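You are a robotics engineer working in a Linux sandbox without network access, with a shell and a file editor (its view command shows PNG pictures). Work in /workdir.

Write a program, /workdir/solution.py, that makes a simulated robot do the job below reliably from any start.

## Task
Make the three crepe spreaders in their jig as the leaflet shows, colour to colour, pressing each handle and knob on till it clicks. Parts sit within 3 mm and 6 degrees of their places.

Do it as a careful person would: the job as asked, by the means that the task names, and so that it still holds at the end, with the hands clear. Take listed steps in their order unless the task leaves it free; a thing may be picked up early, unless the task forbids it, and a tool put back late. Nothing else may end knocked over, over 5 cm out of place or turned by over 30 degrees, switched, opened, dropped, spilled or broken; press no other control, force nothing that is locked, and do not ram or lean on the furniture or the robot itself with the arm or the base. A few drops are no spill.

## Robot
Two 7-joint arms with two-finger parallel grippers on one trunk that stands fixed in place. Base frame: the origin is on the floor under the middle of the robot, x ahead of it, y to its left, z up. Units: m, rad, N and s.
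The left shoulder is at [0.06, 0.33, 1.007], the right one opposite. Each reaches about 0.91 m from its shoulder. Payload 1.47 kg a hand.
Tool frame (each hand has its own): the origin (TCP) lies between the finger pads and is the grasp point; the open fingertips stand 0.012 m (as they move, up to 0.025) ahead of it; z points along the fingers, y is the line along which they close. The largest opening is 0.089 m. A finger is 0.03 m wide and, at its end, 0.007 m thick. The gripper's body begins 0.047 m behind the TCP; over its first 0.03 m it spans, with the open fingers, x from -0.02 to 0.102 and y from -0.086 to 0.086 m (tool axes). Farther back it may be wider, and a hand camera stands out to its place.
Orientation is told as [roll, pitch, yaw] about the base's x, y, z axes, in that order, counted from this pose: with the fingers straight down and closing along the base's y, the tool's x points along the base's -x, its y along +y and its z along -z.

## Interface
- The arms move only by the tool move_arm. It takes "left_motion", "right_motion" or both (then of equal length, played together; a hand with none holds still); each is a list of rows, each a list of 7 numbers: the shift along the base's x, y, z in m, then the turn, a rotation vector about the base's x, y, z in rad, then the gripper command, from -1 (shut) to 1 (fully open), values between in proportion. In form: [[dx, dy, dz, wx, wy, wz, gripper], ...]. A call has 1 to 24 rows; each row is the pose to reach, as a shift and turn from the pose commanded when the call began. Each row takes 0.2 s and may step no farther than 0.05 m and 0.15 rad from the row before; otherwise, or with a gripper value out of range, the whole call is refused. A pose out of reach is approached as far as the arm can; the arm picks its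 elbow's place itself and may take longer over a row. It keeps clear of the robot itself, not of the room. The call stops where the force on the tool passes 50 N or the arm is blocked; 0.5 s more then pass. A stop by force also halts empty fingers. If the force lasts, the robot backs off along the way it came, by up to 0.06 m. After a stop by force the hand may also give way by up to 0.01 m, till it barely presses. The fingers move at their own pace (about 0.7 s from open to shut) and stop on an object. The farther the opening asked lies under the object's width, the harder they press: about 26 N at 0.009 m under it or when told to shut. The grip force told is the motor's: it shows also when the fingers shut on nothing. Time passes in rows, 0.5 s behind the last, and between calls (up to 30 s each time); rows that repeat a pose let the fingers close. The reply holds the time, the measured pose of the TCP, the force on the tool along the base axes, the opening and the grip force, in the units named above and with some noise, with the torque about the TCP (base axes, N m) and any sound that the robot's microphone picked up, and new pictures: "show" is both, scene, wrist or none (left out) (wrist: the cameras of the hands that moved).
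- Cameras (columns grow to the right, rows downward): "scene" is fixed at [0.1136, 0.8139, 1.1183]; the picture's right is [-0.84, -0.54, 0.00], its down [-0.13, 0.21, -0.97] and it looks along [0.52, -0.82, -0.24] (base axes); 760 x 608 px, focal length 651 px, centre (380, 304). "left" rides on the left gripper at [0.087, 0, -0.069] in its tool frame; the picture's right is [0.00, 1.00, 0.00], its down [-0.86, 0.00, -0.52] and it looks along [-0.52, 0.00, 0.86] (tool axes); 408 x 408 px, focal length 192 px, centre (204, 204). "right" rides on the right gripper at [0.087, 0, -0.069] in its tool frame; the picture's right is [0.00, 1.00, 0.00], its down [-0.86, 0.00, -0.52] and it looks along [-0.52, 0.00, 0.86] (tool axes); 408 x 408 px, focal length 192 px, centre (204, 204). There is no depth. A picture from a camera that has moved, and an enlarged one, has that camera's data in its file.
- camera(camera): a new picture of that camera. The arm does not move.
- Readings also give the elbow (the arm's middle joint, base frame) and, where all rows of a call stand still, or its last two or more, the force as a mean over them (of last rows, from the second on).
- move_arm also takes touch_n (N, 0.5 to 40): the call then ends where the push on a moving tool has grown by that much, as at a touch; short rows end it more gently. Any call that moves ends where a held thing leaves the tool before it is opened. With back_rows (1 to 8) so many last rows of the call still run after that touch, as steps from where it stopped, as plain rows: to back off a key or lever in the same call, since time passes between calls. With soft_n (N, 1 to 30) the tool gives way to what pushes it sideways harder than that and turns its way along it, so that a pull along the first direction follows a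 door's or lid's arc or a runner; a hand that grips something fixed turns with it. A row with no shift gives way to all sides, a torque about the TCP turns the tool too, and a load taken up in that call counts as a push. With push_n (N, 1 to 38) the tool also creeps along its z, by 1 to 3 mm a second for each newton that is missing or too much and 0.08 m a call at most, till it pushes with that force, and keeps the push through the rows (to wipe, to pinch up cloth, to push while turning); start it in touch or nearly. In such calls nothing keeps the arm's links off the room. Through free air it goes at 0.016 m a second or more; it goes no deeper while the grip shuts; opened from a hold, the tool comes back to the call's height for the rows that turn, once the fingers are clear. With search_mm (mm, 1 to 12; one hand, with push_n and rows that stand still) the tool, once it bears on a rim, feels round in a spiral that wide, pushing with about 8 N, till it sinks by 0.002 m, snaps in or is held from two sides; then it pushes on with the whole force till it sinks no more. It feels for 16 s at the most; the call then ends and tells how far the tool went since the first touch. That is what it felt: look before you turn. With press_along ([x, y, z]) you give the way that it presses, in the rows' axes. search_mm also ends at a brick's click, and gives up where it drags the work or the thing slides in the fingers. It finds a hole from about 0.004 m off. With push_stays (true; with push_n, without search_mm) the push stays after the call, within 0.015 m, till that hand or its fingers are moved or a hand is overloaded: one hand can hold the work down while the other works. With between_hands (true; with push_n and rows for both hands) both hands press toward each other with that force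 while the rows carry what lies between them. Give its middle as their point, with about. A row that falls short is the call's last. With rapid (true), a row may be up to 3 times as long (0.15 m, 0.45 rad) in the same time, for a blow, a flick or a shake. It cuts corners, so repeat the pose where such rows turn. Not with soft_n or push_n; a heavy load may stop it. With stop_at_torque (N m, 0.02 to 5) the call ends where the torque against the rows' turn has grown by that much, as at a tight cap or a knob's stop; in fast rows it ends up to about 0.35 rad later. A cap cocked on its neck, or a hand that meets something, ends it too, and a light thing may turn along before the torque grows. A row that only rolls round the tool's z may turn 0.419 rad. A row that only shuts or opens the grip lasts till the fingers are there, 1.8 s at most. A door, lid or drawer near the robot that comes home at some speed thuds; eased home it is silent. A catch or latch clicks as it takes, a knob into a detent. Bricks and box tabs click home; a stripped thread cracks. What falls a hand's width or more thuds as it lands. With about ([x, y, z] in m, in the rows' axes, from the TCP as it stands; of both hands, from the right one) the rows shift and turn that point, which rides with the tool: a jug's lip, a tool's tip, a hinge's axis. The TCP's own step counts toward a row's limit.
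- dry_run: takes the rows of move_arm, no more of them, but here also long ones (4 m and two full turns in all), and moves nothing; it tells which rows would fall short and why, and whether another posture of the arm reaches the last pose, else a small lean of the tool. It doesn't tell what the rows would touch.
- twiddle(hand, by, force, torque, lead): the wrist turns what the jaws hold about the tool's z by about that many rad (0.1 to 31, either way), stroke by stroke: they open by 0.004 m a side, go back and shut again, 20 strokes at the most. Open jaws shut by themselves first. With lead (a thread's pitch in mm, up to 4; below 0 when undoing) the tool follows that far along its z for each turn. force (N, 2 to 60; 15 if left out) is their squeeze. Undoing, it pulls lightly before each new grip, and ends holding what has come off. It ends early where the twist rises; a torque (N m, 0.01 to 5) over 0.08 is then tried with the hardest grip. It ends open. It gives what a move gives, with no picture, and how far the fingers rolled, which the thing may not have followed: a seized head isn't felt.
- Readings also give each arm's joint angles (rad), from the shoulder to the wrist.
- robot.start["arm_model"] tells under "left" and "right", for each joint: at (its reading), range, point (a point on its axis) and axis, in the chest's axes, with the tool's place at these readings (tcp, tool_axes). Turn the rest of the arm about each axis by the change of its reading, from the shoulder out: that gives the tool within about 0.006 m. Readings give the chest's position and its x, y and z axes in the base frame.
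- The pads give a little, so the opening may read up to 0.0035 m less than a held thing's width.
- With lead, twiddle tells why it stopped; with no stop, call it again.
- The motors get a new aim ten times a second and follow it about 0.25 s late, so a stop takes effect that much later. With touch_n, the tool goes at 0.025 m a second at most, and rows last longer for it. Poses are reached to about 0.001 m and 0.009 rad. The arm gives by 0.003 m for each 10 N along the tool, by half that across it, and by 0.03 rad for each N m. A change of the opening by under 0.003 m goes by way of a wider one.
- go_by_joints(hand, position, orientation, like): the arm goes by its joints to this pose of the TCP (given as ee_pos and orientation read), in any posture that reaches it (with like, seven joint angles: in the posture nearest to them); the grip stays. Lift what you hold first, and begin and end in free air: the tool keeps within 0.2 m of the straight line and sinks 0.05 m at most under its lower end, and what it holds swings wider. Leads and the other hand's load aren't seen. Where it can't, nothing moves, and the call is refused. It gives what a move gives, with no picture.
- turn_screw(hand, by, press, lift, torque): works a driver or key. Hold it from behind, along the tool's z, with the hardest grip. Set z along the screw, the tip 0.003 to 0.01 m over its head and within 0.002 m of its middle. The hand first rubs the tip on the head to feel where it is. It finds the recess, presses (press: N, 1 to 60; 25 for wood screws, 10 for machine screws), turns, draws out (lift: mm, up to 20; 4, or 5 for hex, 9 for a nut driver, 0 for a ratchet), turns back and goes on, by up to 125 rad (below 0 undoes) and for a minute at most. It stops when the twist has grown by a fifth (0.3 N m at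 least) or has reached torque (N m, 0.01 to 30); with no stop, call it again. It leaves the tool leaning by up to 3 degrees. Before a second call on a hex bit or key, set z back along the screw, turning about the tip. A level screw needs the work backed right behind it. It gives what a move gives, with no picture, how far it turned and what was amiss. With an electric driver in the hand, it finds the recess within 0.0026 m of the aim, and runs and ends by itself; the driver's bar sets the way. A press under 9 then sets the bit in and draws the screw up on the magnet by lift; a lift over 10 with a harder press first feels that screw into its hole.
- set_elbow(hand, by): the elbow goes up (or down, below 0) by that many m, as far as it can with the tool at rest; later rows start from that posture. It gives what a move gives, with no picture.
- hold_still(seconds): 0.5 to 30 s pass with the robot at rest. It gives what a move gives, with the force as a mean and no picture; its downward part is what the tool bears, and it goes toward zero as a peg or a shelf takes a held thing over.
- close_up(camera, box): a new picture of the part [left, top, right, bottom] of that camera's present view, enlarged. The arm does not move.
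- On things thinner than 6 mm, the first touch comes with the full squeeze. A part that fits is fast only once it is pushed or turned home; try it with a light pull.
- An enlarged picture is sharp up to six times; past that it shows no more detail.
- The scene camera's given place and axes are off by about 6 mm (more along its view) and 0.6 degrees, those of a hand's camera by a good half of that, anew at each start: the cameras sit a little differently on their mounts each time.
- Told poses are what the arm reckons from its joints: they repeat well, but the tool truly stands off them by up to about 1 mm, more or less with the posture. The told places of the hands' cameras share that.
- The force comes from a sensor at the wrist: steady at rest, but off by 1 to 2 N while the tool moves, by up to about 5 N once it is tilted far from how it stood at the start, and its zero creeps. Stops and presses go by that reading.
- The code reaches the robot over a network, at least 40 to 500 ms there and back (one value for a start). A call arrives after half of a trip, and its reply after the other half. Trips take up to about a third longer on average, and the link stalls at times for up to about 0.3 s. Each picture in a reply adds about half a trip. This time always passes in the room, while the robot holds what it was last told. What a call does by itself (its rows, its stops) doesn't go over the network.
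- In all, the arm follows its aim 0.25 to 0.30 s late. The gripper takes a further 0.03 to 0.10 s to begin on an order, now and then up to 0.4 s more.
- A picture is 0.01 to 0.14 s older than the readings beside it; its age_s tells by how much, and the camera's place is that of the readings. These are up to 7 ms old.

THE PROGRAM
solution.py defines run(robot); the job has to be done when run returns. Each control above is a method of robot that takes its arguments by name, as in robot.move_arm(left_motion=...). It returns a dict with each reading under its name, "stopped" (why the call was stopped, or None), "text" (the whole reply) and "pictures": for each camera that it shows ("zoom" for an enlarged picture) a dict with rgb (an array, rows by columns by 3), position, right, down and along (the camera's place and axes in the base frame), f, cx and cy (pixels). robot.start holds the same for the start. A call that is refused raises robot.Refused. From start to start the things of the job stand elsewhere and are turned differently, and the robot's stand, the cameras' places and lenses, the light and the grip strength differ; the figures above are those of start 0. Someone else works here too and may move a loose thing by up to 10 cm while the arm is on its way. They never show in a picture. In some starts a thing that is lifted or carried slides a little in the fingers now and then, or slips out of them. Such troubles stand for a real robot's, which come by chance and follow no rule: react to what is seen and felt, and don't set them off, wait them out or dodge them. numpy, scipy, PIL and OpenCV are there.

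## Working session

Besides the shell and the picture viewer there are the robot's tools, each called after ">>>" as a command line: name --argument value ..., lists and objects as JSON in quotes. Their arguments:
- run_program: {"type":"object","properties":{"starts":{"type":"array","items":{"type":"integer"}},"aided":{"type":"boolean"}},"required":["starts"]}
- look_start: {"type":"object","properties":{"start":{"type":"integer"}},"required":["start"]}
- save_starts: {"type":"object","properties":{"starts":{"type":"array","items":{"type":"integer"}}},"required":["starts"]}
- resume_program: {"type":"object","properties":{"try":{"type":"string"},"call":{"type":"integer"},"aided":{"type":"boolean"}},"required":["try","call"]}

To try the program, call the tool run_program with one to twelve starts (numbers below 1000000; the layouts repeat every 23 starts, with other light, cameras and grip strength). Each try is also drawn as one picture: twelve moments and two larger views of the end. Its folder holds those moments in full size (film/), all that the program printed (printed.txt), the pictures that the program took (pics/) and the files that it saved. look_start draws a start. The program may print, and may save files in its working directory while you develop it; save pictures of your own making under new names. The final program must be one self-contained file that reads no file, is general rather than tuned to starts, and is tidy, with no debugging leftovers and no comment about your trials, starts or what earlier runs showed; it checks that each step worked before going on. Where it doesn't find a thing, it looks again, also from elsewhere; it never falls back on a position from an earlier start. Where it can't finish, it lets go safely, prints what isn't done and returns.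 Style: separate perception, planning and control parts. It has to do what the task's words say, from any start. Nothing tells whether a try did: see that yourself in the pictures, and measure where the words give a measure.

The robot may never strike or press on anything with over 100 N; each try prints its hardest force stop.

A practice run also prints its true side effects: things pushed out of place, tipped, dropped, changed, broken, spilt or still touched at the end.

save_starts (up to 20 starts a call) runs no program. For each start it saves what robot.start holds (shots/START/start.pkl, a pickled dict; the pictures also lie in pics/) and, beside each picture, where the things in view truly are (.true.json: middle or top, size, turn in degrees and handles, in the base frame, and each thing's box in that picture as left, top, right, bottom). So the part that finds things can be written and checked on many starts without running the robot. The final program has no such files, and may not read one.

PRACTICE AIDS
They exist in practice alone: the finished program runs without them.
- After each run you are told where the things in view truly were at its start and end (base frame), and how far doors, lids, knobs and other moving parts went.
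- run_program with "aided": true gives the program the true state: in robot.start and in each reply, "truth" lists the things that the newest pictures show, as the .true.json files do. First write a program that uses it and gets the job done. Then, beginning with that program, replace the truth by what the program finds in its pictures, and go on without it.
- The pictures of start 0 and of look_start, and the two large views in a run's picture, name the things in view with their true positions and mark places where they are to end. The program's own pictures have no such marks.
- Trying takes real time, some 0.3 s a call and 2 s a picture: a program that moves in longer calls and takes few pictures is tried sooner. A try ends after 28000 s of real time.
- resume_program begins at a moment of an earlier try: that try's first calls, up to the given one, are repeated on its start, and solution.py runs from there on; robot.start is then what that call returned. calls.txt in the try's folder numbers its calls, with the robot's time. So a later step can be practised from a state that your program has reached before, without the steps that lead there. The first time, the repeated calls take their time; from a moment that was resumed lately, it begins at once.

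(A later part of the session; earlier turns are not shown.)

```bash
cd /workdir && wc -l src/*.py && cat build.sh && cat src/a_head.py src/b_shapes.py
```

```text
  122 src/a_head.py
  285 src/b_shapes.py
  479 src/c_percept.py
  458 src/d_plan.py
  127 src/e_hand.py
  453 src/f_job.py
   94 src/z_dev.py
 2018 total
#!/bin/bash
cd /workdir
if [ "$1" = final ]; then cat src/[a-y]_*.py > solution.py; else cat src/[a-z]_*.py $1 > solution.py; fi
python3 -m py_compile solution.py && rm -rf __pycache__ && wc -l solution.py
"""Assemble three crepe spreaders in their jig: first the bars, then the handles, then the knobs.

Parts of the program:
  shapes      what the things look like and how much room they take
  perception  finds the things in the hand cameras' pictures and fits their outlines
  planning    chooses grasps and clear paths with a model of the arms
  control     moves the hands, and checks every step by sight, force and sound

Poses are 4 x 4 matrices in the base frame. Units: m, rad, N.
"""
import re
from collections import namedtuple
from contextlib import suppress
from itertools import islice, product

import cv2
import numpy as np
from scipy.optimize import least_squares
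from scipy.spatial.transform import Rotation

# ======================================================================================
# Geometry
# ======================================================================================

X, Y, Z = np.eye(3)


def turn(vector):
    """Rotation matrix of a rotation vector."""
    return cv2.Rodrigues(np.asarray(vector, float))[0]


def turn_vector(matrix):
    return Rotation.from_matrix(matrix).as_rotvec()


def pose(position=(0, 0, 0), rotation=None):
    result = np.eye(4)
    result[:3, 3] = position
    if rotation is not None:
        result[:3, :3] = rotation
    return result


def inverse(frame):
    return pose(-frame[:3, 3] @ frame[:3, :3], frame[:3, :3].T)


def carry(frame, points):
    """Points given in a frame, told in that frame's parent."""
    return np.asarray(points) @ frame[:3, :3].T + frame[:3, 3]


def shifted(frame, shift):
    return pose(frame[:3, 3] + shift, frame[:3, :3])


def unit(vectors):
    return vectors / (np.linalg.norm(vectors, axis=-1, keepdims=True) + 1e-12)


def wrap(angle):
    return (angle + np.pi) % (2 * np.pi) - np.pi


def heading_of(vector):
    return np.arctan2(vector[1], vector[0])


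def angle_between(a, b):
    return float(np.arccos(np.clip(unit(a) @ unit(b), -1, 1)))


def is_upright(frame):
    return angle_between(frame[:3, 2], Z) < 0.3


def ramp(value, low, high):
    return np.clip((value - low) / (high - low), 0, 1)


class Boxes:
    """A set of turned boxes, each a frame and three half sizes."""

    def __init__(self, boxes):
        boxes = list(boxes)
        frames = np.array([frame for frame, _ in boxes]).reshape(-1, 4, 4)
        self.half = np.array([half for _, half in boxes]).reshape(-1, 3)
        self.axes = frames[:, :3, :3].transpose(1, 0, 2).reshape(3, -1)
        self.offset = np.einsum('bi,bij->bj', frames[:, :3, 3], frames[:, :3, :3])

    def local(self, points):
        return (points @ self.axes).reshape(len(points), -1, 3) - self.offset

    def distance(self, points):
        """Signed distance of each point from the nearest box."""
        if not len(self.half):
            return np.ones(len(points))
        over = np.abs(self.local(points)) - self.half
        outside = np.sqrt(np.square(np.maximum(over, 0)).sum(-1))
        return (outside + np.minimum(over.max(-1), 0)).min(1)

    def hide(self, eye, points):
        """Whether a box lies between the eye and each point."""
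        if not len(self.half) or not len(points):
            return np.zeros(len(points), bool)
        start = self.local(eye[None])
        way = self.local(points + 0.002 * unit(eye - points)) - start + 1e-12
        a, b = (-self.half - start) / way, (self.half - start) / way
        enter, leave = np.minimum(a, b).max(-1), np.maximum(a, b).min(-1)
        return ((enter < leave) & (enter < 1) & (leave > 0)).any(1)


def box(low, high):
    low, high = np.minimum(low, high), np.maximum(low, high)
    return pose((low + high) / 2), (high - low) / 2


def placed(frame, boxes):
    return [(frame @ inner, half) for inner, half in boxes]


# ======================================================================================
# Shapes
#
# A part's z points up when it is assembled, and its origin is where it meets the part
# below: the middle of a bar's top, a handle's lower shoulder, a knob's base.
# ======================================================================================

RED, GREEN, BLUE, WOOD, DARK = range(5)
COLOURS = {RED: 'red', GREEN: 'green', BLUE: 'blue'}

TABLE = 0.74
BENCH_HALF = (0.4, 0.6)
BOARD = 0.012
BOARD_HALF = (0.115, 0.135)
CRADLE_TOP = 0.026
SLOT = {RED: 0.085, GREEN: 0.0, BLUE: -0.085}
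STAND_HALF = (0.08, 0.03)
STAND_TOP = 0.022
LEAFLET_WIDTH, LEAFLET_HEIGHT, LEAFLET_LEAN = 0.427, 0.295, 0.43

BAR_WIDTH, BAR_HEIGHT = 0.022, 0.020
BAR_LENGTH = {RED: 0.12, GREEN: 0.15, BLUE: 0.18}
HOLE_RADIUS = {RED: 0.0041, GREEN: 0.0051, BLUE: 0.0061}
DOT_RADIUS, DOT_INSET = 0.0055, 0.014

HANDLE_LENGTH = {RED: 0.12, GREEN: 0.14, BLUE: 0.16}
HANDLE_RADIUS = {RED: 0.0065, GREEN: 0.0075, BLUE: 0.0085}
TENON, PEG = 0.012, 0.010
BAND = (0.034, 0.018)

KNOB_PROFILE = ((0.0, 0.0094), (0.003, 0.0115), (0.009, 0.013), (0.019, 0.013),
                (0.024, 0.0114), (0.0275, 0.0079), (0.029, 0.0036))
KNOB_RADIUS, KNOB_HEIGHT, KNOB_MIDDLE = 0.013, 0.029, 0.0145

FULL_OPENING = 0.0888
CAMERA_MOUNT = np.array([0.087, 0, -0.069])

Ring = namedtuple('Ring', 'points tangent inward facing paint')


class Shape:
    """What is known of a thing before it is seen, in its own frame.

    pieces   convex point sets with their paint; together they give the outline
    rings    painted or drilled circles on the surface
    band     (low z, high z, paint) of a stretch of the outline with another paint
    anchors  (point, paint): the middles of its patches of colour
    probes   (x, y, z, radius, paint): points for a quick test of a guessed pose
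    boxes    the room it takes as an obstacle
    balls    (x, y, z, radius): the room it takes when it is carried
    glossy   whether its rim, seen from close by, mirrors the room and shows no colour of its own
    """

    def __init__(self, pieces=(), rings=(), band=None, anchors=(), probes=(), boxes=(), balls=(), glossy=False):
        self.pieces, self.rings, self.band, self.glossy = list(pieces), list(rings), band, glossy
        self.anchors = [(np.array(point, float), paint) for point, paint in anchors]
        self.probes = np.array(probes, float).reshape(-1, 5)
        self.boxes = list(boxes)
        self.balls = np.array(balls, float).reshape(-1, 4)


def spokes(count):
    angles = np.arange(count) * 2 * np.pi / count
    return np.column_stack([np.cos(angles), np.sin(angles), np.zeros(count)])


def lathe(profile):
    return np.vstack([spokes(48) * radius + Z * z for z, radius in profile])


def flat_ring(centre, radius, paint, facing=Z):
    out = spokes(24)
    return Ring(out * radius + centre, np.cross(Z, out), -out, np.tile(facing, (24, 1)), paint)


def round_ring(z, radius, inward, paint):
    out = spokes(48)
    return Ring(out * radius + Z * z, np.cross(Z, out), np.tile(inward, (48, 1)), out, paint)


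def bar_shape(colour):
    half = np.array([BAR_LENGTH[colour], BAR_WIDTH, BAR_HEIGHT]) / 2
    middle, edge = -Z * half[2], 0.002
    ball = unit(np.array([d for d in product((0, 1, 2), repeat=3) if any(d)], float))
    body = np.vstack([(half - edge + edge * ball) * signs for signs in product((-1, 1), repeat=3)])
    dots = [X * side * (half[0] - DOT_INSET) for side in (-1, 1)]
    spine = np.linspace(0.014, half[0] - 0.026, 4)
    return Shape(
        pieces=[(body + middle, WOOD)],
        rings=[flat_ring(dot, DOT_RADIUS, colour) for dot in dots]
        + [flat_ring(-0.0015 * Z, HOLE_RADIUS[colour], DARK)],
        anchors=[(dots[1], colour)],
        probes=[(*dot, 0, colour) for dot in dots for _ in range(4)]
        + [(side * x, 0, -0.006, 0.012, WOOD) for x in spine for side in (-1, 1)],
        boxes=[(pose(middle), half)],
        balls=[(x, y, z, 0.005) for x in np.linspace(0.004 - half[0], half[0] - 0.004, 19)
               for y in (-0.0065, 0.0065) for z in (-0.015, -0.005)])


def handle_shape(colour):
    length, radius = HANDLE_LENGTH[colour], HANDLE_RADIUS[colour]
    tenon, peg = radius - 0.0027, radius - 0.0035
    low, high = length - BAND[0], length - BAND[1]
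    spine = [*np.linspace(0.005, low - 0.008, 10), length - 0.011, length - 0.005]
    return Shape(
        pieces=[(lathe([(0, radius), (length, radius)]), WOOD),
                (lathe([(-TENON, tenon - 0.001), (0.0015 - TENON, tenon), (0, tenon)]), WOOD),
                (lathe([(length, peg), (length + PEG - 0.0015, peg), (length + PEG, peg - 0.001)]), WOOD)],
        rings=[round_ring(low, radius, Z, colour), round_ring(high, radius, -Z, colour)],
        band=(low, high, colour),
        anchors=[(Z * (low + high) / 2, colour)],
        probes=[(0, 0, z, radius, WOOD) for z in spine]
        + [(0, 0, z, 0, colour) for z in np.linspace(low + 0.004, high - 0.004, 3)],
        boxes=[box((-radius, -radius, -TENON), (radius, radius, length + PEG))],
        balls=[(0, 0, z, radius) for z in np.linspace(radius, length + PEG - radius, 16)]
        + [(0, 0, tenon - TENON, tenon)])


def knob_shape(colour):
    return Shape(
        pieces=[(lathe(KNOB_PROFILE), colour)],
        anchors=[(Z * KNOB_MIDDLE, colour)],
        probes=[(*(0.008 * spoke + Z * KNOB_MIDDLE), 0, colour) for spoke in spokes(8)],
        boxes=[box((-0.012, -0.012, 0), (0.012, 0.012, KNOB_HEIGHT))],
        balls=[(0, 0, z, KNOB_RADIUS) for z in (KNOB_RADIUS, KNOB_HEIGHT - KNOB_RADIUS)],
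        glossy=True)


def jig_shape():
    """A board with a U-shaped cradle for each end of each bar; origin on the table, x along the bars."""
    pieces, anchors, probes = [], [], []
    boxes = [box((-BOARD_HALF[0], -BOARD_HALF[1], 0), (*BOARD_HALF, BOARD))]
    width, side_wall, end_wall, depth, chamfer = 0.0187, 0.007, 0.0087, 0.0293, 0.0025

    def section(wall):
        return [(0, BOARD), (0, CRADLE_TOP), (wall - chamfer, CRADLE_TOP),
                (wall, CRADLE_TOP - chamfer), (wall, BOARD)]

    for colour, end in product(COLOURS, (-1, 1)):
        x, y = BAR_LENGTH[colour] / 2 + 0.0093, SLOT[colour]
        walls = [[(end * (x - d), y + side * width, z) for side in (-1, 1) for d, z in section(end_wall)]]
        walls += [[(end * (x - e), y + side * (width - d), z)
                   for e in (end_wall, depth) for d, z in section(side_wall)] for side in (-1, 1)]
        for wall in map(np.array, walls):
            pieces.append((wall, colour))
            boxes.append(box(wall.min(0), wall.max(0)))
            probes.append((*wall.mean(0), 0, colour))
        anchors.append(((end * (x - 0.012), y, 0.021), colour))
    return Shape(pieces=pieces, anchors=anchors, probes=probes, boxes=boxes)


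def leaflet_shape():
    """A card that leans back along x; origin in the middle of its lower edge."""
    face = pose(rotation=turn(Y * LEAFLET_LEAN))
    card = box((-0.002, -LEAFLET_WIDTH / 2, 0), (0.03, LEAFLET_WIDTH / 2, LEAFLET_HEIGHT))
    foot = box((0.02, -LEAFLET_WIDTH / 2, 0), (0.16, LEAFLET_WIDTH / 2, 0.03))
    return Shape(boxes=placed(face, [card]) + [foot])


def stand_shape():
    return Shape(boxes=[box((-STAND_HALF[0], -STAND_HALF[1], 0), (*STAND_HALF, STAND_TOP))])


def fingertip(opening):
    """How far the fingertips stand ahead of the TCP."""
    return float(np.interp(opening, (0, 0.022, 0.044, 0.066, 0.089), (0.0245, 0.0245, 0.023, 0.019, 0.012)))


def gripper_boxes(opening):
    """The parts of a gripper that its own camera sees, in the tool frame."""
    inner, tip = opening / 2 - 0.0007, fingertip(opening)
    boxes = [box((-0.026, -0.052, -0.09), (0.029, 0.052, -0.046))]
    for side in (-1, 1):
        boxes.append(box((-0.016, side * inner, tip - 0.04), (0.016, side * (inner + 0.013), tip + 0.001)))
        boxes.append(box((-0.013, side * (inner + 0.002), -0.05), (0.013, side * (inner + 0.05), tip - 0.034)))
    return boxes


def gripper_balls(opening):
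    """Balls that fill a gripper, in the tool frame: those of the fingers, and all others."""
    inner, tip = opening / 2, fingertip(opening)
    knuckle = 0.052 + 0.42 * opening
    fingers, body = [], []
    for side in (-1, 1):
        fingers += [(x, side * (inner + 0.0035), tip - z, 0.0035)
                    for x in np.linspace(-0.0115, 0.0115, 5) for z in (0.0035, 0.01, 0.018, 0.027, 0.036)]
        fingers += [(x, side * (inner + y), tip - 0.001, 0.001) for x in (-0.014, 0.014) for y in (0.001, 0.006)]
        fingers += [(x, side * (inner + 0.008), tip - z, 0.005) for x in (-0.004, 0.004) for z in (0.012, 0.022, 0.032)]
        body += [(0, side * y, z, 0.01) for y, z in np.linspace(
            (inner + 0.012, tip - 0.043), (knuckle - 0.01, tip - 0.072), 4)]
    body += [(0, y, -0.07, 0.026) for y in (-0.028, -0.01, 0.01, 0.028)]
    body += [(x, y, -0.057, 0.011) for x in (-0.015, 0.015) for y in (-0.04, -0.02, 0, 0.02, 0.04)]
    body += [(0, y, z, 0.036) for y in (-0.016, 0.016) for z in (-0.095, -0.125)]
    body += [(0, 0, -0.165, 0.045), (0, 0.045, -0.165, 0.014), (0, -0.045, -0.165, 0.014), (0, 0, -0.205, 0.046)]
    body += [(-0.05, y, z, 0.016) for y in (-0.009, 0.009) for z in (-0.09, -0.11)]
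    body += [(0.092, 0, -0.08, 0.023), (0.07, 0, -0.098, 0.01), (0.05, 0, -0.112, 0.01)]
    return np.array(fingers), np.array(body)


class Thing:
    """A thing on the table, and where it was last seen (None if that isn't known)."""

    def __init__(self, kind, shape, colour=None):
        self.kind, self.shape, self.colour = kind, shape, colour
        self.pose = None
        self.last_seen = np.array([0.6, 0.0, TABLE])
        self.fitted = self.clicked = False

    def __str__(self):
        return self.kind if self.colour is None else f'{COLOURS[self.colour]} {self.kind}'

    @property
    def middle(self):
        """The middle of the thing in its own frame."""
        return self.shape.boxes[0][0][:3, 3]

    @property
    def width(self):
        return {'bar': BAR_WIDTH, 'handle': 2 * HANDLE_RADIUS[self.colour], 'knob': 2 * KNOB_RADIUS}[self.kind]

    def turned(self, at, rotation):
        """The pose with the thing's middle where it is at another, and the given rotation."""
        return pose(carry(at, self.middle), rotation) @ pose(-self.middle)

    def lying(self, rotation, height):
        """The pose in which the thing, so turned, rests at a height with its middle over the origin."""
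        frame = self.turned(pose(-self.middle), rotation)
        lowest = (carry(frame, self.shape.balls[:, :3])[:, 2] - self.shape.balls[:, 3]).min()
        return shifted(frame, Z * (height - lowest))

    def rolls(self):
        """The quarter turns of a bar about its length."""
        return [self.turned(np.eye(4), turn(X * k * np.pi / 2)) for k in range(4)]

    def apart(self, a, b):
        """How far the thing's ends move between two poses, not counting turns that leave it the same."""
        half = self.shape.boxes[0][1]
        ends = self.middle + np.outer((-1, 1), np.eye(3)[half.argmax()] * half.max())
        orders = (ends, ends[::-1]) if self.kind == 'bar' else (ends,)
        moved = min(np.linalg.norm(carry(a, ends) - carry(b, order), axis=1).max() for order in orders)
        return max(moved, np.linalg.norm(a[:3, 2] - b[:3, 2]) * half.min())


class World:
    def __init__(self):
        self.jig = Thing('jig', jig_shape())
        self.leaflet = Thing('leaflet', leaflet_shape())
        self.stand = Thing('stand', stand_shape())
        self.bars = {c: Thing('bar', bar_shape(c), c) for c in COLOURS}
        self.handles = {c: Thing('handle', handle_shape(c), c) for c in COLOURS}
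        self.knobs = {c: Thing('knob', knob_shape(c), c) for c in COLOURS}
        self.parts = [*self.bars.values(), *self.handles.values(), *self.knobs.values()]

    def boxes(self, without=()):
        return [item for thing in (self.jig, self.leaflet, self.stand, *self.parts)
                if thing.pose is not None and thing not in without
                for item in placed(thing.pose, thing.shape.boxes)]

    def place_stand(self):
        """Notes the stand under the three handles, while they still make a row in it."""
        if all(handle.pose is not None for handle in self.handles.values()):
            feet = sorted((handle.pose[:2, 3] for handle in self.handles.values()), key=lambda foot: foot[1])
            self.stand.pose = pose((*np.mean(feet, 0), TABLE), turn(Z * heading_of(feet[-1] - feet[0])))

    def bench(self):
        """The low and high corners of the bench's top; the jig is screwed to its middle."""
        middle = self.jig.pose[:2, 3]
        return middle - BENCH_HALF, middle + BENCH_HALF

    def walls(self):
        """The walls along the bench's right and far sides."""
        (_, right), (far, _) = self.bench()
        return [box((-1, right - 1, 0), (2, right, 2)), box((far, -2, 0), (far + 1, 2, 2))]

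    def base_of(self, part):
        """The thing that a part is fitted to."""
        return {'bar': self.jig, 'handle': self.bars[part.colour], 'knob': self.handles[part.colour]}[part.kind]

    def seat(self, part):
        """Where a part belongs, given where the thing below it is."""
        offset = {'bar': (0, SLOT[part.colour], BOARD + BAR_HEIGHT), 'handle': (0, 0, 0),
                  'knob': (0, 0, HANDLE_LENGTH[part.colour])}[part.kind]
        return self.base_of(part).pose @ pose(offset)
```

```bash
cd /workdir && cat src/c_percept.py
```

```text
# ======================================================================================
# Perception
# ======================================================================================

Edges = namedtuple('Edges', 'view points normals pixels found paint scale')
Fit = namedtuple('Fit', 'pose support count painted coloured error')
Sighting = namedtuple('Sighting', 'pose view')

# Spreads (three shifts, three turns) that hold a fit near its first guess.
RESTING = (0.02, 0.02, 0.0005, 0.003, 0.003, 0.06)
STANDING = (0.02, 0.02, 0.0005, 0.01, 0.01, 0.3)
LOOSE = (0.02, 0.02, 0.01, 0.3, 0.3, 0.3)
TUMBLED = (0.01, 0.01, 0.01, 0.4, 0.4, 0.4)
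SEATED = (0.004, 0.004, 0.004, 0.05, 0.05, 0.05)
HELD = (0.002, 0.001, 0.002, 0.008, 0.03, 0.008)

COARSE = (0.007, 0.004, 0.002, 0.001)
CLOSE_BY = 5000  # pixels per metre


def chroma(rgb):
    """How red, green and blue a colour is, whatever its brightness; then how wooden."""
    r, g, b = np.moveaxis(np.log(rgb + 8.0), -1, 0)
    red = r - g - 0.7 * np.maximum(g - b, 0) - np.maximum(b - g, 0)
    wood = ramp(r - b, 0.08, 0.25) * ramp(r - g, -0.08, 0.0) * (1 - ramp(red, 0.25, 0.45))
    return np.stack([red, g - np.maximum(r, b), b - np.maximum(r, g), wood], -1).astype(np.float32)


FAINT = np.array([0.10, 0.05, -0.12])
VIVID = np.array([0.45, 0.32, 0.20])


def sample(image, pixels):
    """Values of an image at pixel positions, given as an array of n x m x 2."""
    pixels = np.clip(pixels, -5, 5000).astype(np.float32)
    return np.concatenate([cv2.remap(image, pixels[k:k + 30000], None, cv2.INTER_LINEAR,
                                     borderMode=cv2.BORDER_REPLICATE) for k in range(0, len(pixels), 30000)])


class Lens:
    """How a hand's camera truly sits on its mount: a shift and a turn in the camera's axes."""

    def __init__(self):
        self.error = np.zeros(6)


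class View:
    """A picture from a hand's camera, with the pose and opening of that hand."""

    def __init__(self, picture, lens, tool, opening):
        self.rgb = np.asarray(picture['rgb'], np.float32)
        self.size = np.array(self.rgb.shape[1::-1])
        axes = np.column_stack([picture['right'], picture['down'], picture['along']])
        self.told = pose(picture['position'], turn(turn_vector(axes)))
        self.focal = picture['f']
        self.centre = np.array([picture['cx'], picture['cy']]) - 0.5
        self.lens, self.tool = lens, tool
        self.gripper = placed(tool, gripper_boxes(opening))
        self.soft = cv2.GaussianBlur(self.rgb, (0, 0), 0.7)
        self.chroma = chroma(self.soft)

    @property
    def pose(self):
        return self.told @ pose(self.lens.error[:3], turn(self.lens.error[3:]))

    def project(self, points):
        """Pixels and depths of points."""
        local = carry(inverse(self.pose), points)
        depth = np.maximum(local[..., 2], 0.005)
        return local[..., :2] / depth[..., None] * self.focal + self.centre, depth

    def rays(self, pixels):
        flat = (np.asarray(pixels, float) - self.centre) / self.focal
        return unit(np.concatenate([flat, np.ones_like(flat[..., :1])], -1)) @ self.pose[:3, :3].T

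    def within(self, pixels, border=2):
        return ((pixels >= border) & (pixels <= self.size - 1 - border)).all(-1)

    def sees(self, points, boxes):
        pixels, depth = self.project(points)
        return self.within(pixels) & (depth > 0.02) & ~Boxes(self.gripper + boxes).hide(self.pose[:3, 3], points)

    def patches(self, paint):
        """Middles of the patches of one colour: vivid ones, their thickest places, and faint spots on wood."""
        level = self.chroma[..., paint]
        wooden = cv2.blur(self.chroma[..., WOOD], (9, 9)) > 0.35
        spots = (level > FAINT[paint]) & (level - cv2.blur(level, (11, 11)) > 0.12) & wooden
        vivid = (level > VIVID[paint]).astype(np.uint8)
        depth = cv2.distanceTransform(cv2.morphologyEx(vivid, cv2.MORPH_CLOSE, np.ones((3, 3))), cv2.DIST_L2, 5)
        thickest = (depth > 4) & (depth >= cv2.dilate(depth, np.ones((11, 11))))
        found = []
        for mask, least in ((vivid, 6), (thickest, 1), (spots, 3)):
            _, _, stats, middles = cv2.connectedComponentsWithStats(mask.astype(np.uint8))
            for k in 1 + np.argsort(-stats[1:, 4])[:25]:
                if stats[k, 4] >= least and all(np.hypot(*(middles[k] - other)) > 2 for other in found):
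                    found.append(middles[k])
        return np.array(found).reshape(-1, 2)


# ---- Fitting a shape's outline to the pictures ---------------------------------------

def outline(shape, at, view):
    """Points of the shape's rim and rings in a view: outward picture normals, paint, and which are rim."""
    hulls = []
    for corners, paint in shape.pieces:
        pixels, depth = view.project(carry(at, corners))
        order = cv2.convexHull(pixels.astype(np.float32), returnPoints=False)[:, 0]
        a, b = order, np.roll(order, -1)
        side = pixels[b] - pixels[a]
        normal = unit(side[:, ::-1] * (1, -1))
        normal *= np.sign(np.sum(normal * (pixels[a] - pixels[a].mean(0))))
        ends = np.cumsum(np.linalg.norm(side, axis=1)) + 1e-9
        count = int(np.clip(ends[-1] / 3, 18, 160))
        marks = (np.arange(count) + 0.5) * ends[-1] / count
        k = np.searchsorted(ends, marks)
        share = 1 - (ends[k] - marks) / (np.linalg.norm(side[k], axis=1) + 1e-9)
        share = share * depth[a[k]] / (share * depth[a[k]] + (1 - share) * depth[b[k]])
        points = corners[a[k]] + share[:, None] * (corners[b[k]] - corners[a[k]])
        hulls.append((points, normal[k], np.full(count, paint), normal, np.sum(normal * pixels[a], 1)))
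    points, normals, paints = (np.concatenate([hull[k] for hull in hulls]) for k in range(3))
    beyond = view.project(carry(at, points))[0] + 1.5 * normals
    free = ~np.any([(beyond @ normal.T < limit).all(1) for *_, normal, limit in hulls], 0)
    if shape.band:
        paints[(points[:, 2] > shape.band[0]) & (points[:, 2] < shape.band[1])] = shape.band[2]
    groups = [(points[free], normals[free], paints[free], free[free])]
    eye = carry(inverse(at), view.pose[:3, 3])
    for ring in shape.rings:
        here, along, inside = (view.project(carry(at, ring.points + 1e-4 * way))[0]
                               for way in (0, ring.tangent, ring.inward))
        normal = unit((along - here)[:, ::-1] * (1, -1))
        normal *= -np.sign(np.sum(normal * (inside - here), 1))[:, None]
        shown = np.sum(unit(eye - ring.points) * ring.facing, 1) > 0.25
        groups.append((ring.points[shown], normal[shown], np.full(shown.sum(), ring.paint), ~shown[shown]))
    return tuple(np.concatenate(column) for column in zip(*groups))


def trace(shape, at, view, reach, blockers):
    """Look across the expected outline, as far as reach, for the edges in the picture."""
    points, normals, paint, on_rim = outline(shape, at, view)
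    pixels, depth = view.project(carry(at, points))
    shown = view.within(pixels, 4) & (depth > 0.02) & ~blockers.hide(view.pose[:3, 3], carry(at, points))
    if not shown.any():
        return None
    points, normals, paint, pixels = points[shown], normals[shown], paint[shown], pixels[shown]
    scale = view.focal / depth[shown]
    span = np.clip(reach * scale, 1.5, 40)
    steps = np.arange(-np.ceil(span.max()) - 3, np.ceil(span.max()) + 3.1, 0.5)
    line = pixels[:, None] + steps[None, :, None] * normals[:, None]
    aside = (normals[:, ::-1] * (0.8, -0.8))[:, None]
    colours = sum(sample(view.rgb, line + k * aside) for k in (-1, 0, 1)) / 3
    slope = np.zeros(colours.shape[:2])
    slope[:, 1:-1] = np.linalg.norm(colours[:, 2:] - colours[:, :-2], axis=-1)
    inner, outer, offsets = colours[:, :-8], colours[:, 8:], steps[4:-4]
    rows, column = np.arange(len(points)), np.minimum(paint, WOOD)
    level_in, level_out = chroma(inner)[rows, :, column], chroma(outer)[rows, :, column]
    light_in, light_out = inner.sum(-1) + 30, outer.sum(-1) + 30
    contrast = np.abs(inner - outer).sum(-1) / (light_in + light_out)
    faint = FAINT[np.minimum(paint, BLUE)][:, None]
    gate = np.select(
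        [paint[:, None] == WOOD, paint[:, None] == DARK],
        [level_in * ramp(contrast, 0.025, 0.07), ramp(light_out / light_in, 1.1, 1.4)],
        ramp(level_in - level_out, 0.08, 0.25) * ramp(level_in, faint - 0.1, faint + 0.1))
    glare = ramp(inner.min(-1), 130, 180) * ramp(light_in / light_out, 1.1, 1.3)
    gate = np.maximum(gate, glare * on_rim[shown, None])
    if shape.glossy and scale.min() > CLOSE_BY:
        gate = np.maximum(gate, 0.8 * ramp(contrast, 0.02, 0.08))
    near = np.exp(-0.7 * (offsets / span[:, None]) ** 2) * (np.abs(offsets) <= span[:, None])
    peak = (slope[:, 4:-4] >= slope[:, 3:-5]) & (slope[:, 4:-4] >= slope[:, 5:-3])
    merit = np.sqrt(slope[:, 4:-4]) * gate * near * peak * (gate > 0.4)
    best = merit.argmax(1)
    window = best[:, None] + np.arange(2, 7)
    weights = slope[rows[:, None], window] ** 3 + 1e-9
    offset = (steps[window] * weights).sum(1) / weights.sum(1)
    return Edges(view, points, normals, pixels + offset[:, None] * normals, merit[rows, best] > 0.8, paint, scale)


def misfit(edges, at):
    """How many pixels each outline point lies outside the edge that was found for it."""
    return np.sum((edges.view.project(carry(at, edges.points))[0] - edges.pixels) * edges.normals, 1)


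def fit(shape, guess, views, spread, boxes=(), reaches=COARSE, axes=np.eye(3), pivot=(0, 0, 0)):
    """The pose near a guess at which the shape's outline lies best on the pictures' edges.

    spread tells how far the pivot may shift along, and the shape turn about, the given axes.
    The fit tells what was found of the outline (support, count) and of its coloured stretches
    (painted, coloured), each as a share and as a number of points, and a mean error from 0 to 1.
    """
    blockers = [Boxes(view.gripper + list(boxes)) for view in views]
    basis = np.kron(np.eye(2), axes)
    stiffness = basis @ np.diag(1 / np.square(spread)) @ basis.T
    at = guess.copy()
    for reach in reaches:
        traced = [trace(shape, at, view, reach, hidden) for view, hidden in zip(views, blockers)]
        traced = [edges for edges in traced if edges]
        if not traced:
            return Fit(guess, 0.0, 0, 0.0, 0, 1.0)
        for _ in range(3):
            centre = carry(at, pivot)
            strayed = np.r_[centre - carry(guess, pivot), turn_vector(at[:3, :3] @ guess[:3, :3].T)]
            hessian, pull = stiffness.copy(), stiffness @ strayed
            for edges in traced:
                camera, points = edges.view.pose, carry(at, edges.points)
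                local = carry(inverse(camera), points)
                slant = -np.sum(edges.normals * local[:, :2], 1) / local[:, 2]
                push = np.column_stack([edges.normals, slant]) @ camera[:3, :3].T * edges.scale[:, None]
                jacobian = np.hstack([push, np.cross(points - centre, push)])
                error = misfit(edges, at)
                noise = 0.8 + 0.0003 * edges.scale
                weight = edges.found / noise ** 2 / (1 + (error / (0.3 + 0.25 * reach * edges.scale)) ** 2)
                hessian += jacobian.T @ (jacobian * weight[:, None])
                pull += jacobian.T @ (weight * error)
            step = -np.linalg.solve(hessian, pull)
            at = pose(centre + step[:3], turn(step[3:])) @ pose(-centre) @ at
    off = np.concatenate([np.where(e.found, np.abs(misfit(e, at)) / (0.6 + 0.0005 * e.scale), 1) for e in traced])
    good, painted = off < 1, np.concatenate([e.paint < WOOD for e in traced])
    coloured = good[painted].sum()
    return Fit(at, good.mean(), good.sum(), (coloured + 2 * (good.mean() - 0.15)) / (painted.sum() + 2), coloured,
               np.minimum(off, 1).mean())


def calibrate(lens, views, jig, boxes):
    """Find how a camera sits on its mount from several views of the jig; gives the jig's pose."""
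    at = jig.pose
    for reach in (0.008, 0.004, 0.002, 0.001):
        traced = [trace(jig.shape, at, view, reach, Boxes(view.gripper + boxes)) for view in views]
        traced = [edges for edges in traced if edges]

        def errors(values, start=at):
            lens.error = values[:6]
            moved = start @ pose((*values[6:8], 0), turn(Z * values[8]))
            prior = values / np.repeat((0.004, 0.008, 0.05), 3)
            return np.concatenate([(misfit(e, moved) / e.scale)[e.found] / 0.001 for e in traced] + [prior])

        values = least_squares(errors, np.r_[lens.error, 0, 0, 0], loss='soft_l1', f_scale=0.3, x_scale=0.001).x
        lens.error = values[:6]
        at = at @ pose((*values[6:8], 0), turn(Z * values[8]))
    return at


# ---- Finding things ------------------------------------------------------------------

def likeness(probes, poses, view):
    """A quick score, 0 to 1, for each of many poses: do the probes fall on the right paint?"""
    paint = probes[:, 4].astype(int)
    points = np.einsum('nij,kj->nki', poses[:, :3, :3], probes[:, :3]) + poses[:, None, :3, 3]
    pixels, depth = view.project(points)
    level = sample(view.chroma, pixels)[:, np.arange(len(paint)), paint]
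    column = np.minimum(paint, BLUE)
    score = np.where(paint == WOOD, level, ramp(level, FAINT[column] - 0.1, VIVID[column]))
    rod = probes[:, 3] > 0
    if rod.any():
        along = unit(pixels[:, rod][:, -1] - pixels[:, rod][:, 0])
        across = (along[:, ::-1] * (1, -1))[:, None]
        radius = (probes[rod, 3] * view.focal / depth[:, rod])[..., None]
        contrast = 0
        for side in (-1, 1):
            inner, outer = (sample(view.soft, pixels[:, rod] + side * across * reach)
                            for reach in (0.55 * radius, 1.3 * radius + 1))
            contrast += ramp(np.abs(inner - outer).sum(-1) / (inner + outer + 20).sum(-1), 0.02, 0.15)
        score[:, rod] *= 0.3 + 0.35 * contrast
    return np.where(view.within(pixels), score, 0.2).mean(1)


def distinct(poses, scores, points, apart, count):
    """The best poses that put the given points at clearly different places."""
    places = np.einsum('nij,kj->nki', poses[:, :3, :3], points) + poses[:, None, :3, 3]
    scores, chosen = scores.copy(), []
    while len(chosen) < count and scores.max(initial=0) > 0.3:
        k = scores.argmax()
        chosen.append(poses[k])
        scores[np.linalg.norm(places - places[k], axis=-1).max(1) < apart] = 0
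    return chosen


def on_patches(shape, view, attitudes):
    """Poses that put one of the shape's anchors on a patch of its colour.

    attitudes are poses with the rotations and heights to try.
    """
    eye, poses = view.pose[:3, 3], [attitudes[:0]]
    rays = {paint: view.rays(view.patches(paint)) for paint in {paint for _, paint in shape.anchors}}
    for anchor, paint in shape.anchors:
        offset = attitudes[:, :3, :3] @ anchor
        drop = attitudes[:, 2, 3] + offset[:, 2] - eye[2]
        for ray in rays[paint][rays[paint][:, 2] < -0.2]:
            moved = attitudes.copy()
            moved[:, :3, 3] = eye + ray * (drop / ray[2])[:, None] - offset
            poses.append(moved[drop < -0.02])
    return np.concatenate(poses)


def guesses(thing, probes, view, poses, world, count):
    """The likeliest of many poses, leaving out those that are hidden, off the bench or inside other things."""
    scores = likeness(probes, poses, view) if len(poses) else np.zeros(0)
    best = np.argsort(-scores)[:3000]
    poses, scores = poses[best], scores[best]
    if thing in world.parts and len(poses):
        middles, anchors = (poses[:, :3, :3] @ point + poses[:, :3, 3]
                            for point in (thing.middle, thing.shape.anchors[0][0]))
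        low, high = world.bench()
        scores *= ((middles[:, :2] > low) & (middles[:, :2] < high)).all(1)
        scores *= Boxes(world.boxes(without=[thing, world.base_of(thing)])).distance(middles) > 0.35 * thing.width
        scores *= view.sees(anchors + thing.width / 2 * unit(view.pose[:3, 3] - anchors), world.boxes(without=[thing]))
    return distinct(poses, scores, probes[:, :3], 0.012, count)


def convincing(found):
    return found is not None and found.support > 0.55 and found.painted > 0.55 and found.count >= 12


def merit(found):
    return (found.support + found.painted + 0.3 * ramp(found.coloured, 0, 8)) * found.count / (found.count + 10)


def best_of(fits):
    return max(filter(convincing, fits), key=merit, default=None)


def search(thing, views, attitudes, spread, world, count):
    """The best fit of a thing anywhere in the views, or None."""
    boxes = world.boxes(without=[thing])
    fits = [fit(thing.shape, guess, [view], spread, boxes, pivot=thing.middle) for view in views
            for guess in guesses(thing, thing.shape.probes, view, on_patches(thing.shape, view, attitudes), world, count)]
    fits = sorted(filter(convincing, fits), key=merit, reverse=True)[:4]
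    if len(views) > 1:
        fits = [fit(thing.shape, found.pose, views, spread, boxes, pivot=thing.middle) for found in fits]
    return best_of(fits)


def headings(count, attitude):
    return np.array([pose(rotation=turn(Z * 2 * np.pi * k / count)) @ attitude for k in range(count)])


def find_upright(thing, views, world):
    """Find a thing the right way up, on the table or in the stand."""
    height, count, spread = {
        'jig': (0, 120, RESTING), 'bar': (BAR_HEIGHT, 180, RESTING),
        'handle': (STAND_TOP, 1, STANDING), 'knob': (0, 1, RESTING)}[thing.kind]
    return search(thing, views, headings(count, pose(Z * (TABLE + height))), spread, world, 4)


def fallen_attitudes(part):
    """Rotations and heights in which a dropped part may lie: on the table, the board or other parts."""
    if part.kind == 'handle':
        leans = [turn(Y * (np.pi / 2 - rise)) for rise in (-0.3, -0.15, 0, 0.15, 0.3, 0.5, 0.8, 1.1, 1.35, 1.57)]
    elif part.kind == 'bar':
        leans = [turn(Y * rise) @ turn(X * roll) for rise in (-0.16, 0, 0.16) for roll in (0, -1.57, 1.57)]
    else:
        leans = [np.eye(3)]
    return np.concatenate([headings(1 if part.kind == 'knob' else 90, part.lying(lean, TABLE + height))
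                           for lean, height in product(leans, (0, BOARD, 0.03))])


def find_anyhow(part, views, world):
    """Find a part however it lies, as long as its colour shows. A knob is taken for a ball."""
    attitudes = np.concatenate([fallen_attitudes(part), world.seat(part)[None]])
    return search(part, views, attitudes, LOOSE, world, 10 if part.kind == 'knob' else 6)


def find_bare_bar(bar, views, world, near):
    """Find a bar that shows no dots, close to a point."""
    boxes, steps = world.boxes(without=[bar]), np.arange(-0.15, 0.151, 0.008)
    spine = np.array([(x, 0, -BAR_HEIGHT / 2, 0.0125, WOOD)
                      for x in np.linspace(-1, 1, 8) * (BAR_LENGTH[bar.colour] / 2 - 0.006)])
    attitudes = np.concatenate([headings(48, bar.lying(turn(X * np.pi), TABLE + height))[:24]
                                for height in (0, BOARD, 0.03)])
    poses = np.tile(attitudes, (len(steps) ** 2, 1, 1))
    poses[:, :2, 3] = np.repeat(near[:2] + list(product(steps, steps)), len(attitudes), 0)
    fits = [fit(bar.shape, guess, views[:1], LOOSE, boxes, pivot=bar.middle)
            for guess in guesses(bar, spine, views[0], poses, world, 8)]
    found = best_of(found for found in fits if found.count > 40)
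    return found and best_of(fit(bar.shape, found.pose @ roll, views, LOOSE, boxes, pivot=bar.middle)
                             for roll in bar.rolls())


def lacks_hole(at, view):
    """Whether a knob's base would face the camera, and yet no hole shows in it."""
    hole, face = (sample(view.soft, view.project(carry(at, spokes(12) * radius))[0][None]).sum(-1)
                  for radius in (0.002, 0.0075))
    return angle_between(view.pose[:3, 3] - at[:3, 3], -at[:3, 2]) < 0.9 and hole.min() > 0.7 * np.median(face)


def fit_turned_knob(knob, at, views, boxes):
    """The best fit of a knob about a pose, whichever way its axis points."""
    axes = [axis for axis in product((-1, 0, 1), repeat=3) if any(axis)]
    starts = [knob.turned(at, turn(Z * heading_of(axis)) @ turn(Y * angle_between(Z, np.array(axis)))) for axis in axes]
    fits = [fit(knob.shape, start, views, TUMBLED, boxes, COARSE[1:], pivot=knob.middle) for start in starts]
    return min(fits, key=lambda found: found.error + 0.3 * any(lacks_hole(found.pose, view) for view in views))


def fit_sightings(part, sightings, world):
    """The pose of a part that agrees with sightings from several sides, or None."""
    views, boxes = [sighting.view for sighting in sightings], world.boxes(without=[part])
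    if part.kind != 'knob':
        rolls = part.rolls() if part.kind == 'bar' else [np.eye(4)]
        found = best_of(fit(part.shape, sighting.pose @ roll, views, LOOSE, boxes, pivot=part.middle)
                        for sighting in sightings for roll in rolls)
        return found and found.pose
    found = fit_turned_knob(part, sightings[-1].pose, views, boxes)
    if not convincing(found):
        return None
    return part.turned(found.pose, np.eye(3)) if is_upright(found.pose) else found.pose


def find_held(part, views, guess, boxes):
    """A part between the fingers: where it is expected, or slid and pivoted between the pads."""
    tool, half = views[0].tool, part.shape.boxes[0][1]
    pad = carry(tool, 0.012 * Z)

    def fit_from(start, reaches=COARSE):
        return fit(part.shape, start, views, HELD, boxes, reaches, tool[:3, :3], carry(inverse(start), pad))

    unmoved = min(fit_from(guess), fit_from(guess, COARSE[2:]), key=lambda found: found.error)
    if part.kind == 'knob':
        turned = unmoved if unmoved.error < 0.2 else fit_turned_knob(part, unmoved.pose, views, boxes)
        return best_of([turned if turned.error < min(unmoved.error - 0.1, 0.25) else unmoved])
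    along = guess[:3, half.argmax()]
    across = np.cross(along, tool[:3, 1])
    poses = np.array([pose(pad, turn(tool[:3, 1] * angle)) @ shifted(guess, along * slide + across * aside - pad)
                      for angle, slide, aside in product(np.arange(-1.2, 1.21, 0.06),
                                                         np.arange(-1, 1.01, 0.05) * half.max(), (-0.008, 0, 0.008))])
    others = distinct(poses, likeness(part.shape.probes, poses, views[0]), part.shape.probes[:, :3], 0.008, 3)
    others += [shifted(guess, along * slide) for slide in np.arange(-0.04, 0.021, 0.005)]
    moved = max(map(fit_from, others), key=merit)
    return best_of([moved if merit(moved) > merit(unmoved) + 0.12 else unmoved])


def find_again(thing, views, world):
    """A loose thing close to where it is thought to be, or None."""
    return best_of([fit(thing.shape, thing.pose, views, RESTING, world.boxes(without=[thing]), pivot=thing.middle)])


def find_base(part, views, world):
    """The thing that a part goes on, measured anew about the part's seat, or None. It needn't show its colour."""
    base = world.base_of(part)
    seat = carry(inverse(base.pose), world.seat(part)[:3, 3])
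    lean = 0.012 if part.kind == 'knob' else 0.003
    spread = (0.003, 0.003, 0.0005, lean, lean, 0.02)
    found = fit(base.shape, base.pose, views, spread, world.boxes(without=[base]), pivot=seat)
    return found if found.support > 0.6 and found.count >= 12 else None


def is_seated(part, views, world):
    """Whether the views show a part in its place."""
    seat = world.seat(part)
    found = fit(part.shape, seat, views, SEATED, world.boxes(without=[part]), pivot=part.middle)
    return convincing(found) and found.coloured > 3 and part.apart(seat, found.pose) < 0.004


def find_leaflet(views):
    """The leaflet's pose from its pale edges against the table, or None."""
    up, half = turn(Y * LEAFLET_LEAN) @ Z, LEAFLET_WIDTH / 2
    inner = [Y * y + 0.008 * up for y in np.linspace(0.01 - half, half - 0.01, 14)]
    outer = [Y * y - 0.01 * X for y in np.linspace(0.01 - half, half - 0.01, 14)]
    for side, height in product((-1, 1), (0.01, 0.03, 0.05, 0.07)):
        inner.append(Y * side * (half - 0.008) + height * up)
        outer.append(Y * side * (half + 0.01) + height * up)

    def score(x, y, yaw):
        places = np.stack(np.meshgrid(x, y, [TABLE]), -1).reshape(-1, 1, 3)
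        total, seen = 0, 3
        for view in views:
            a, b = (view.project(places + np.array(points) @ turn(Z * yaw).T)[0] for points in (inner, outer))
            paper, table = np.log(sample(view.soft, a) + 8), np.log(sample(view.soft, b) + 8)
            pale = 1 - ramp(np.ptp(paper, axis=-1), 0.3, 0.45)
            shown = view.within(a) & view.within(b)
            total = total + (shown * pale * np.clip(paper[..., 0] - table[..., 0], -0.1, 0.4) / 0.4).sum(1)
            seen = seen + shown.sum(1)
        k = np.argmax(total / seen)
        return (total / seen)[k], *places[k, 0, :2], yaw

    _, x, y, yaw = max(score(np.arange(0.68, 1.0, 0.008), np.arange(-0.5, 0.65, 0.015), yaw)
                       for yaw in np.arange(-0.45, 0.46, 0.045))
    near = np.arange(-0.016, 0.017, 0.002)
    best, x, y, yaw = max(score(x + near, y + near, yaw + more) for more in np.arange(-0.04, 0.041, 0.01))
    return pose((x, y, TABLE), turn(Z * yaw)) if best > 0.5 else None
```

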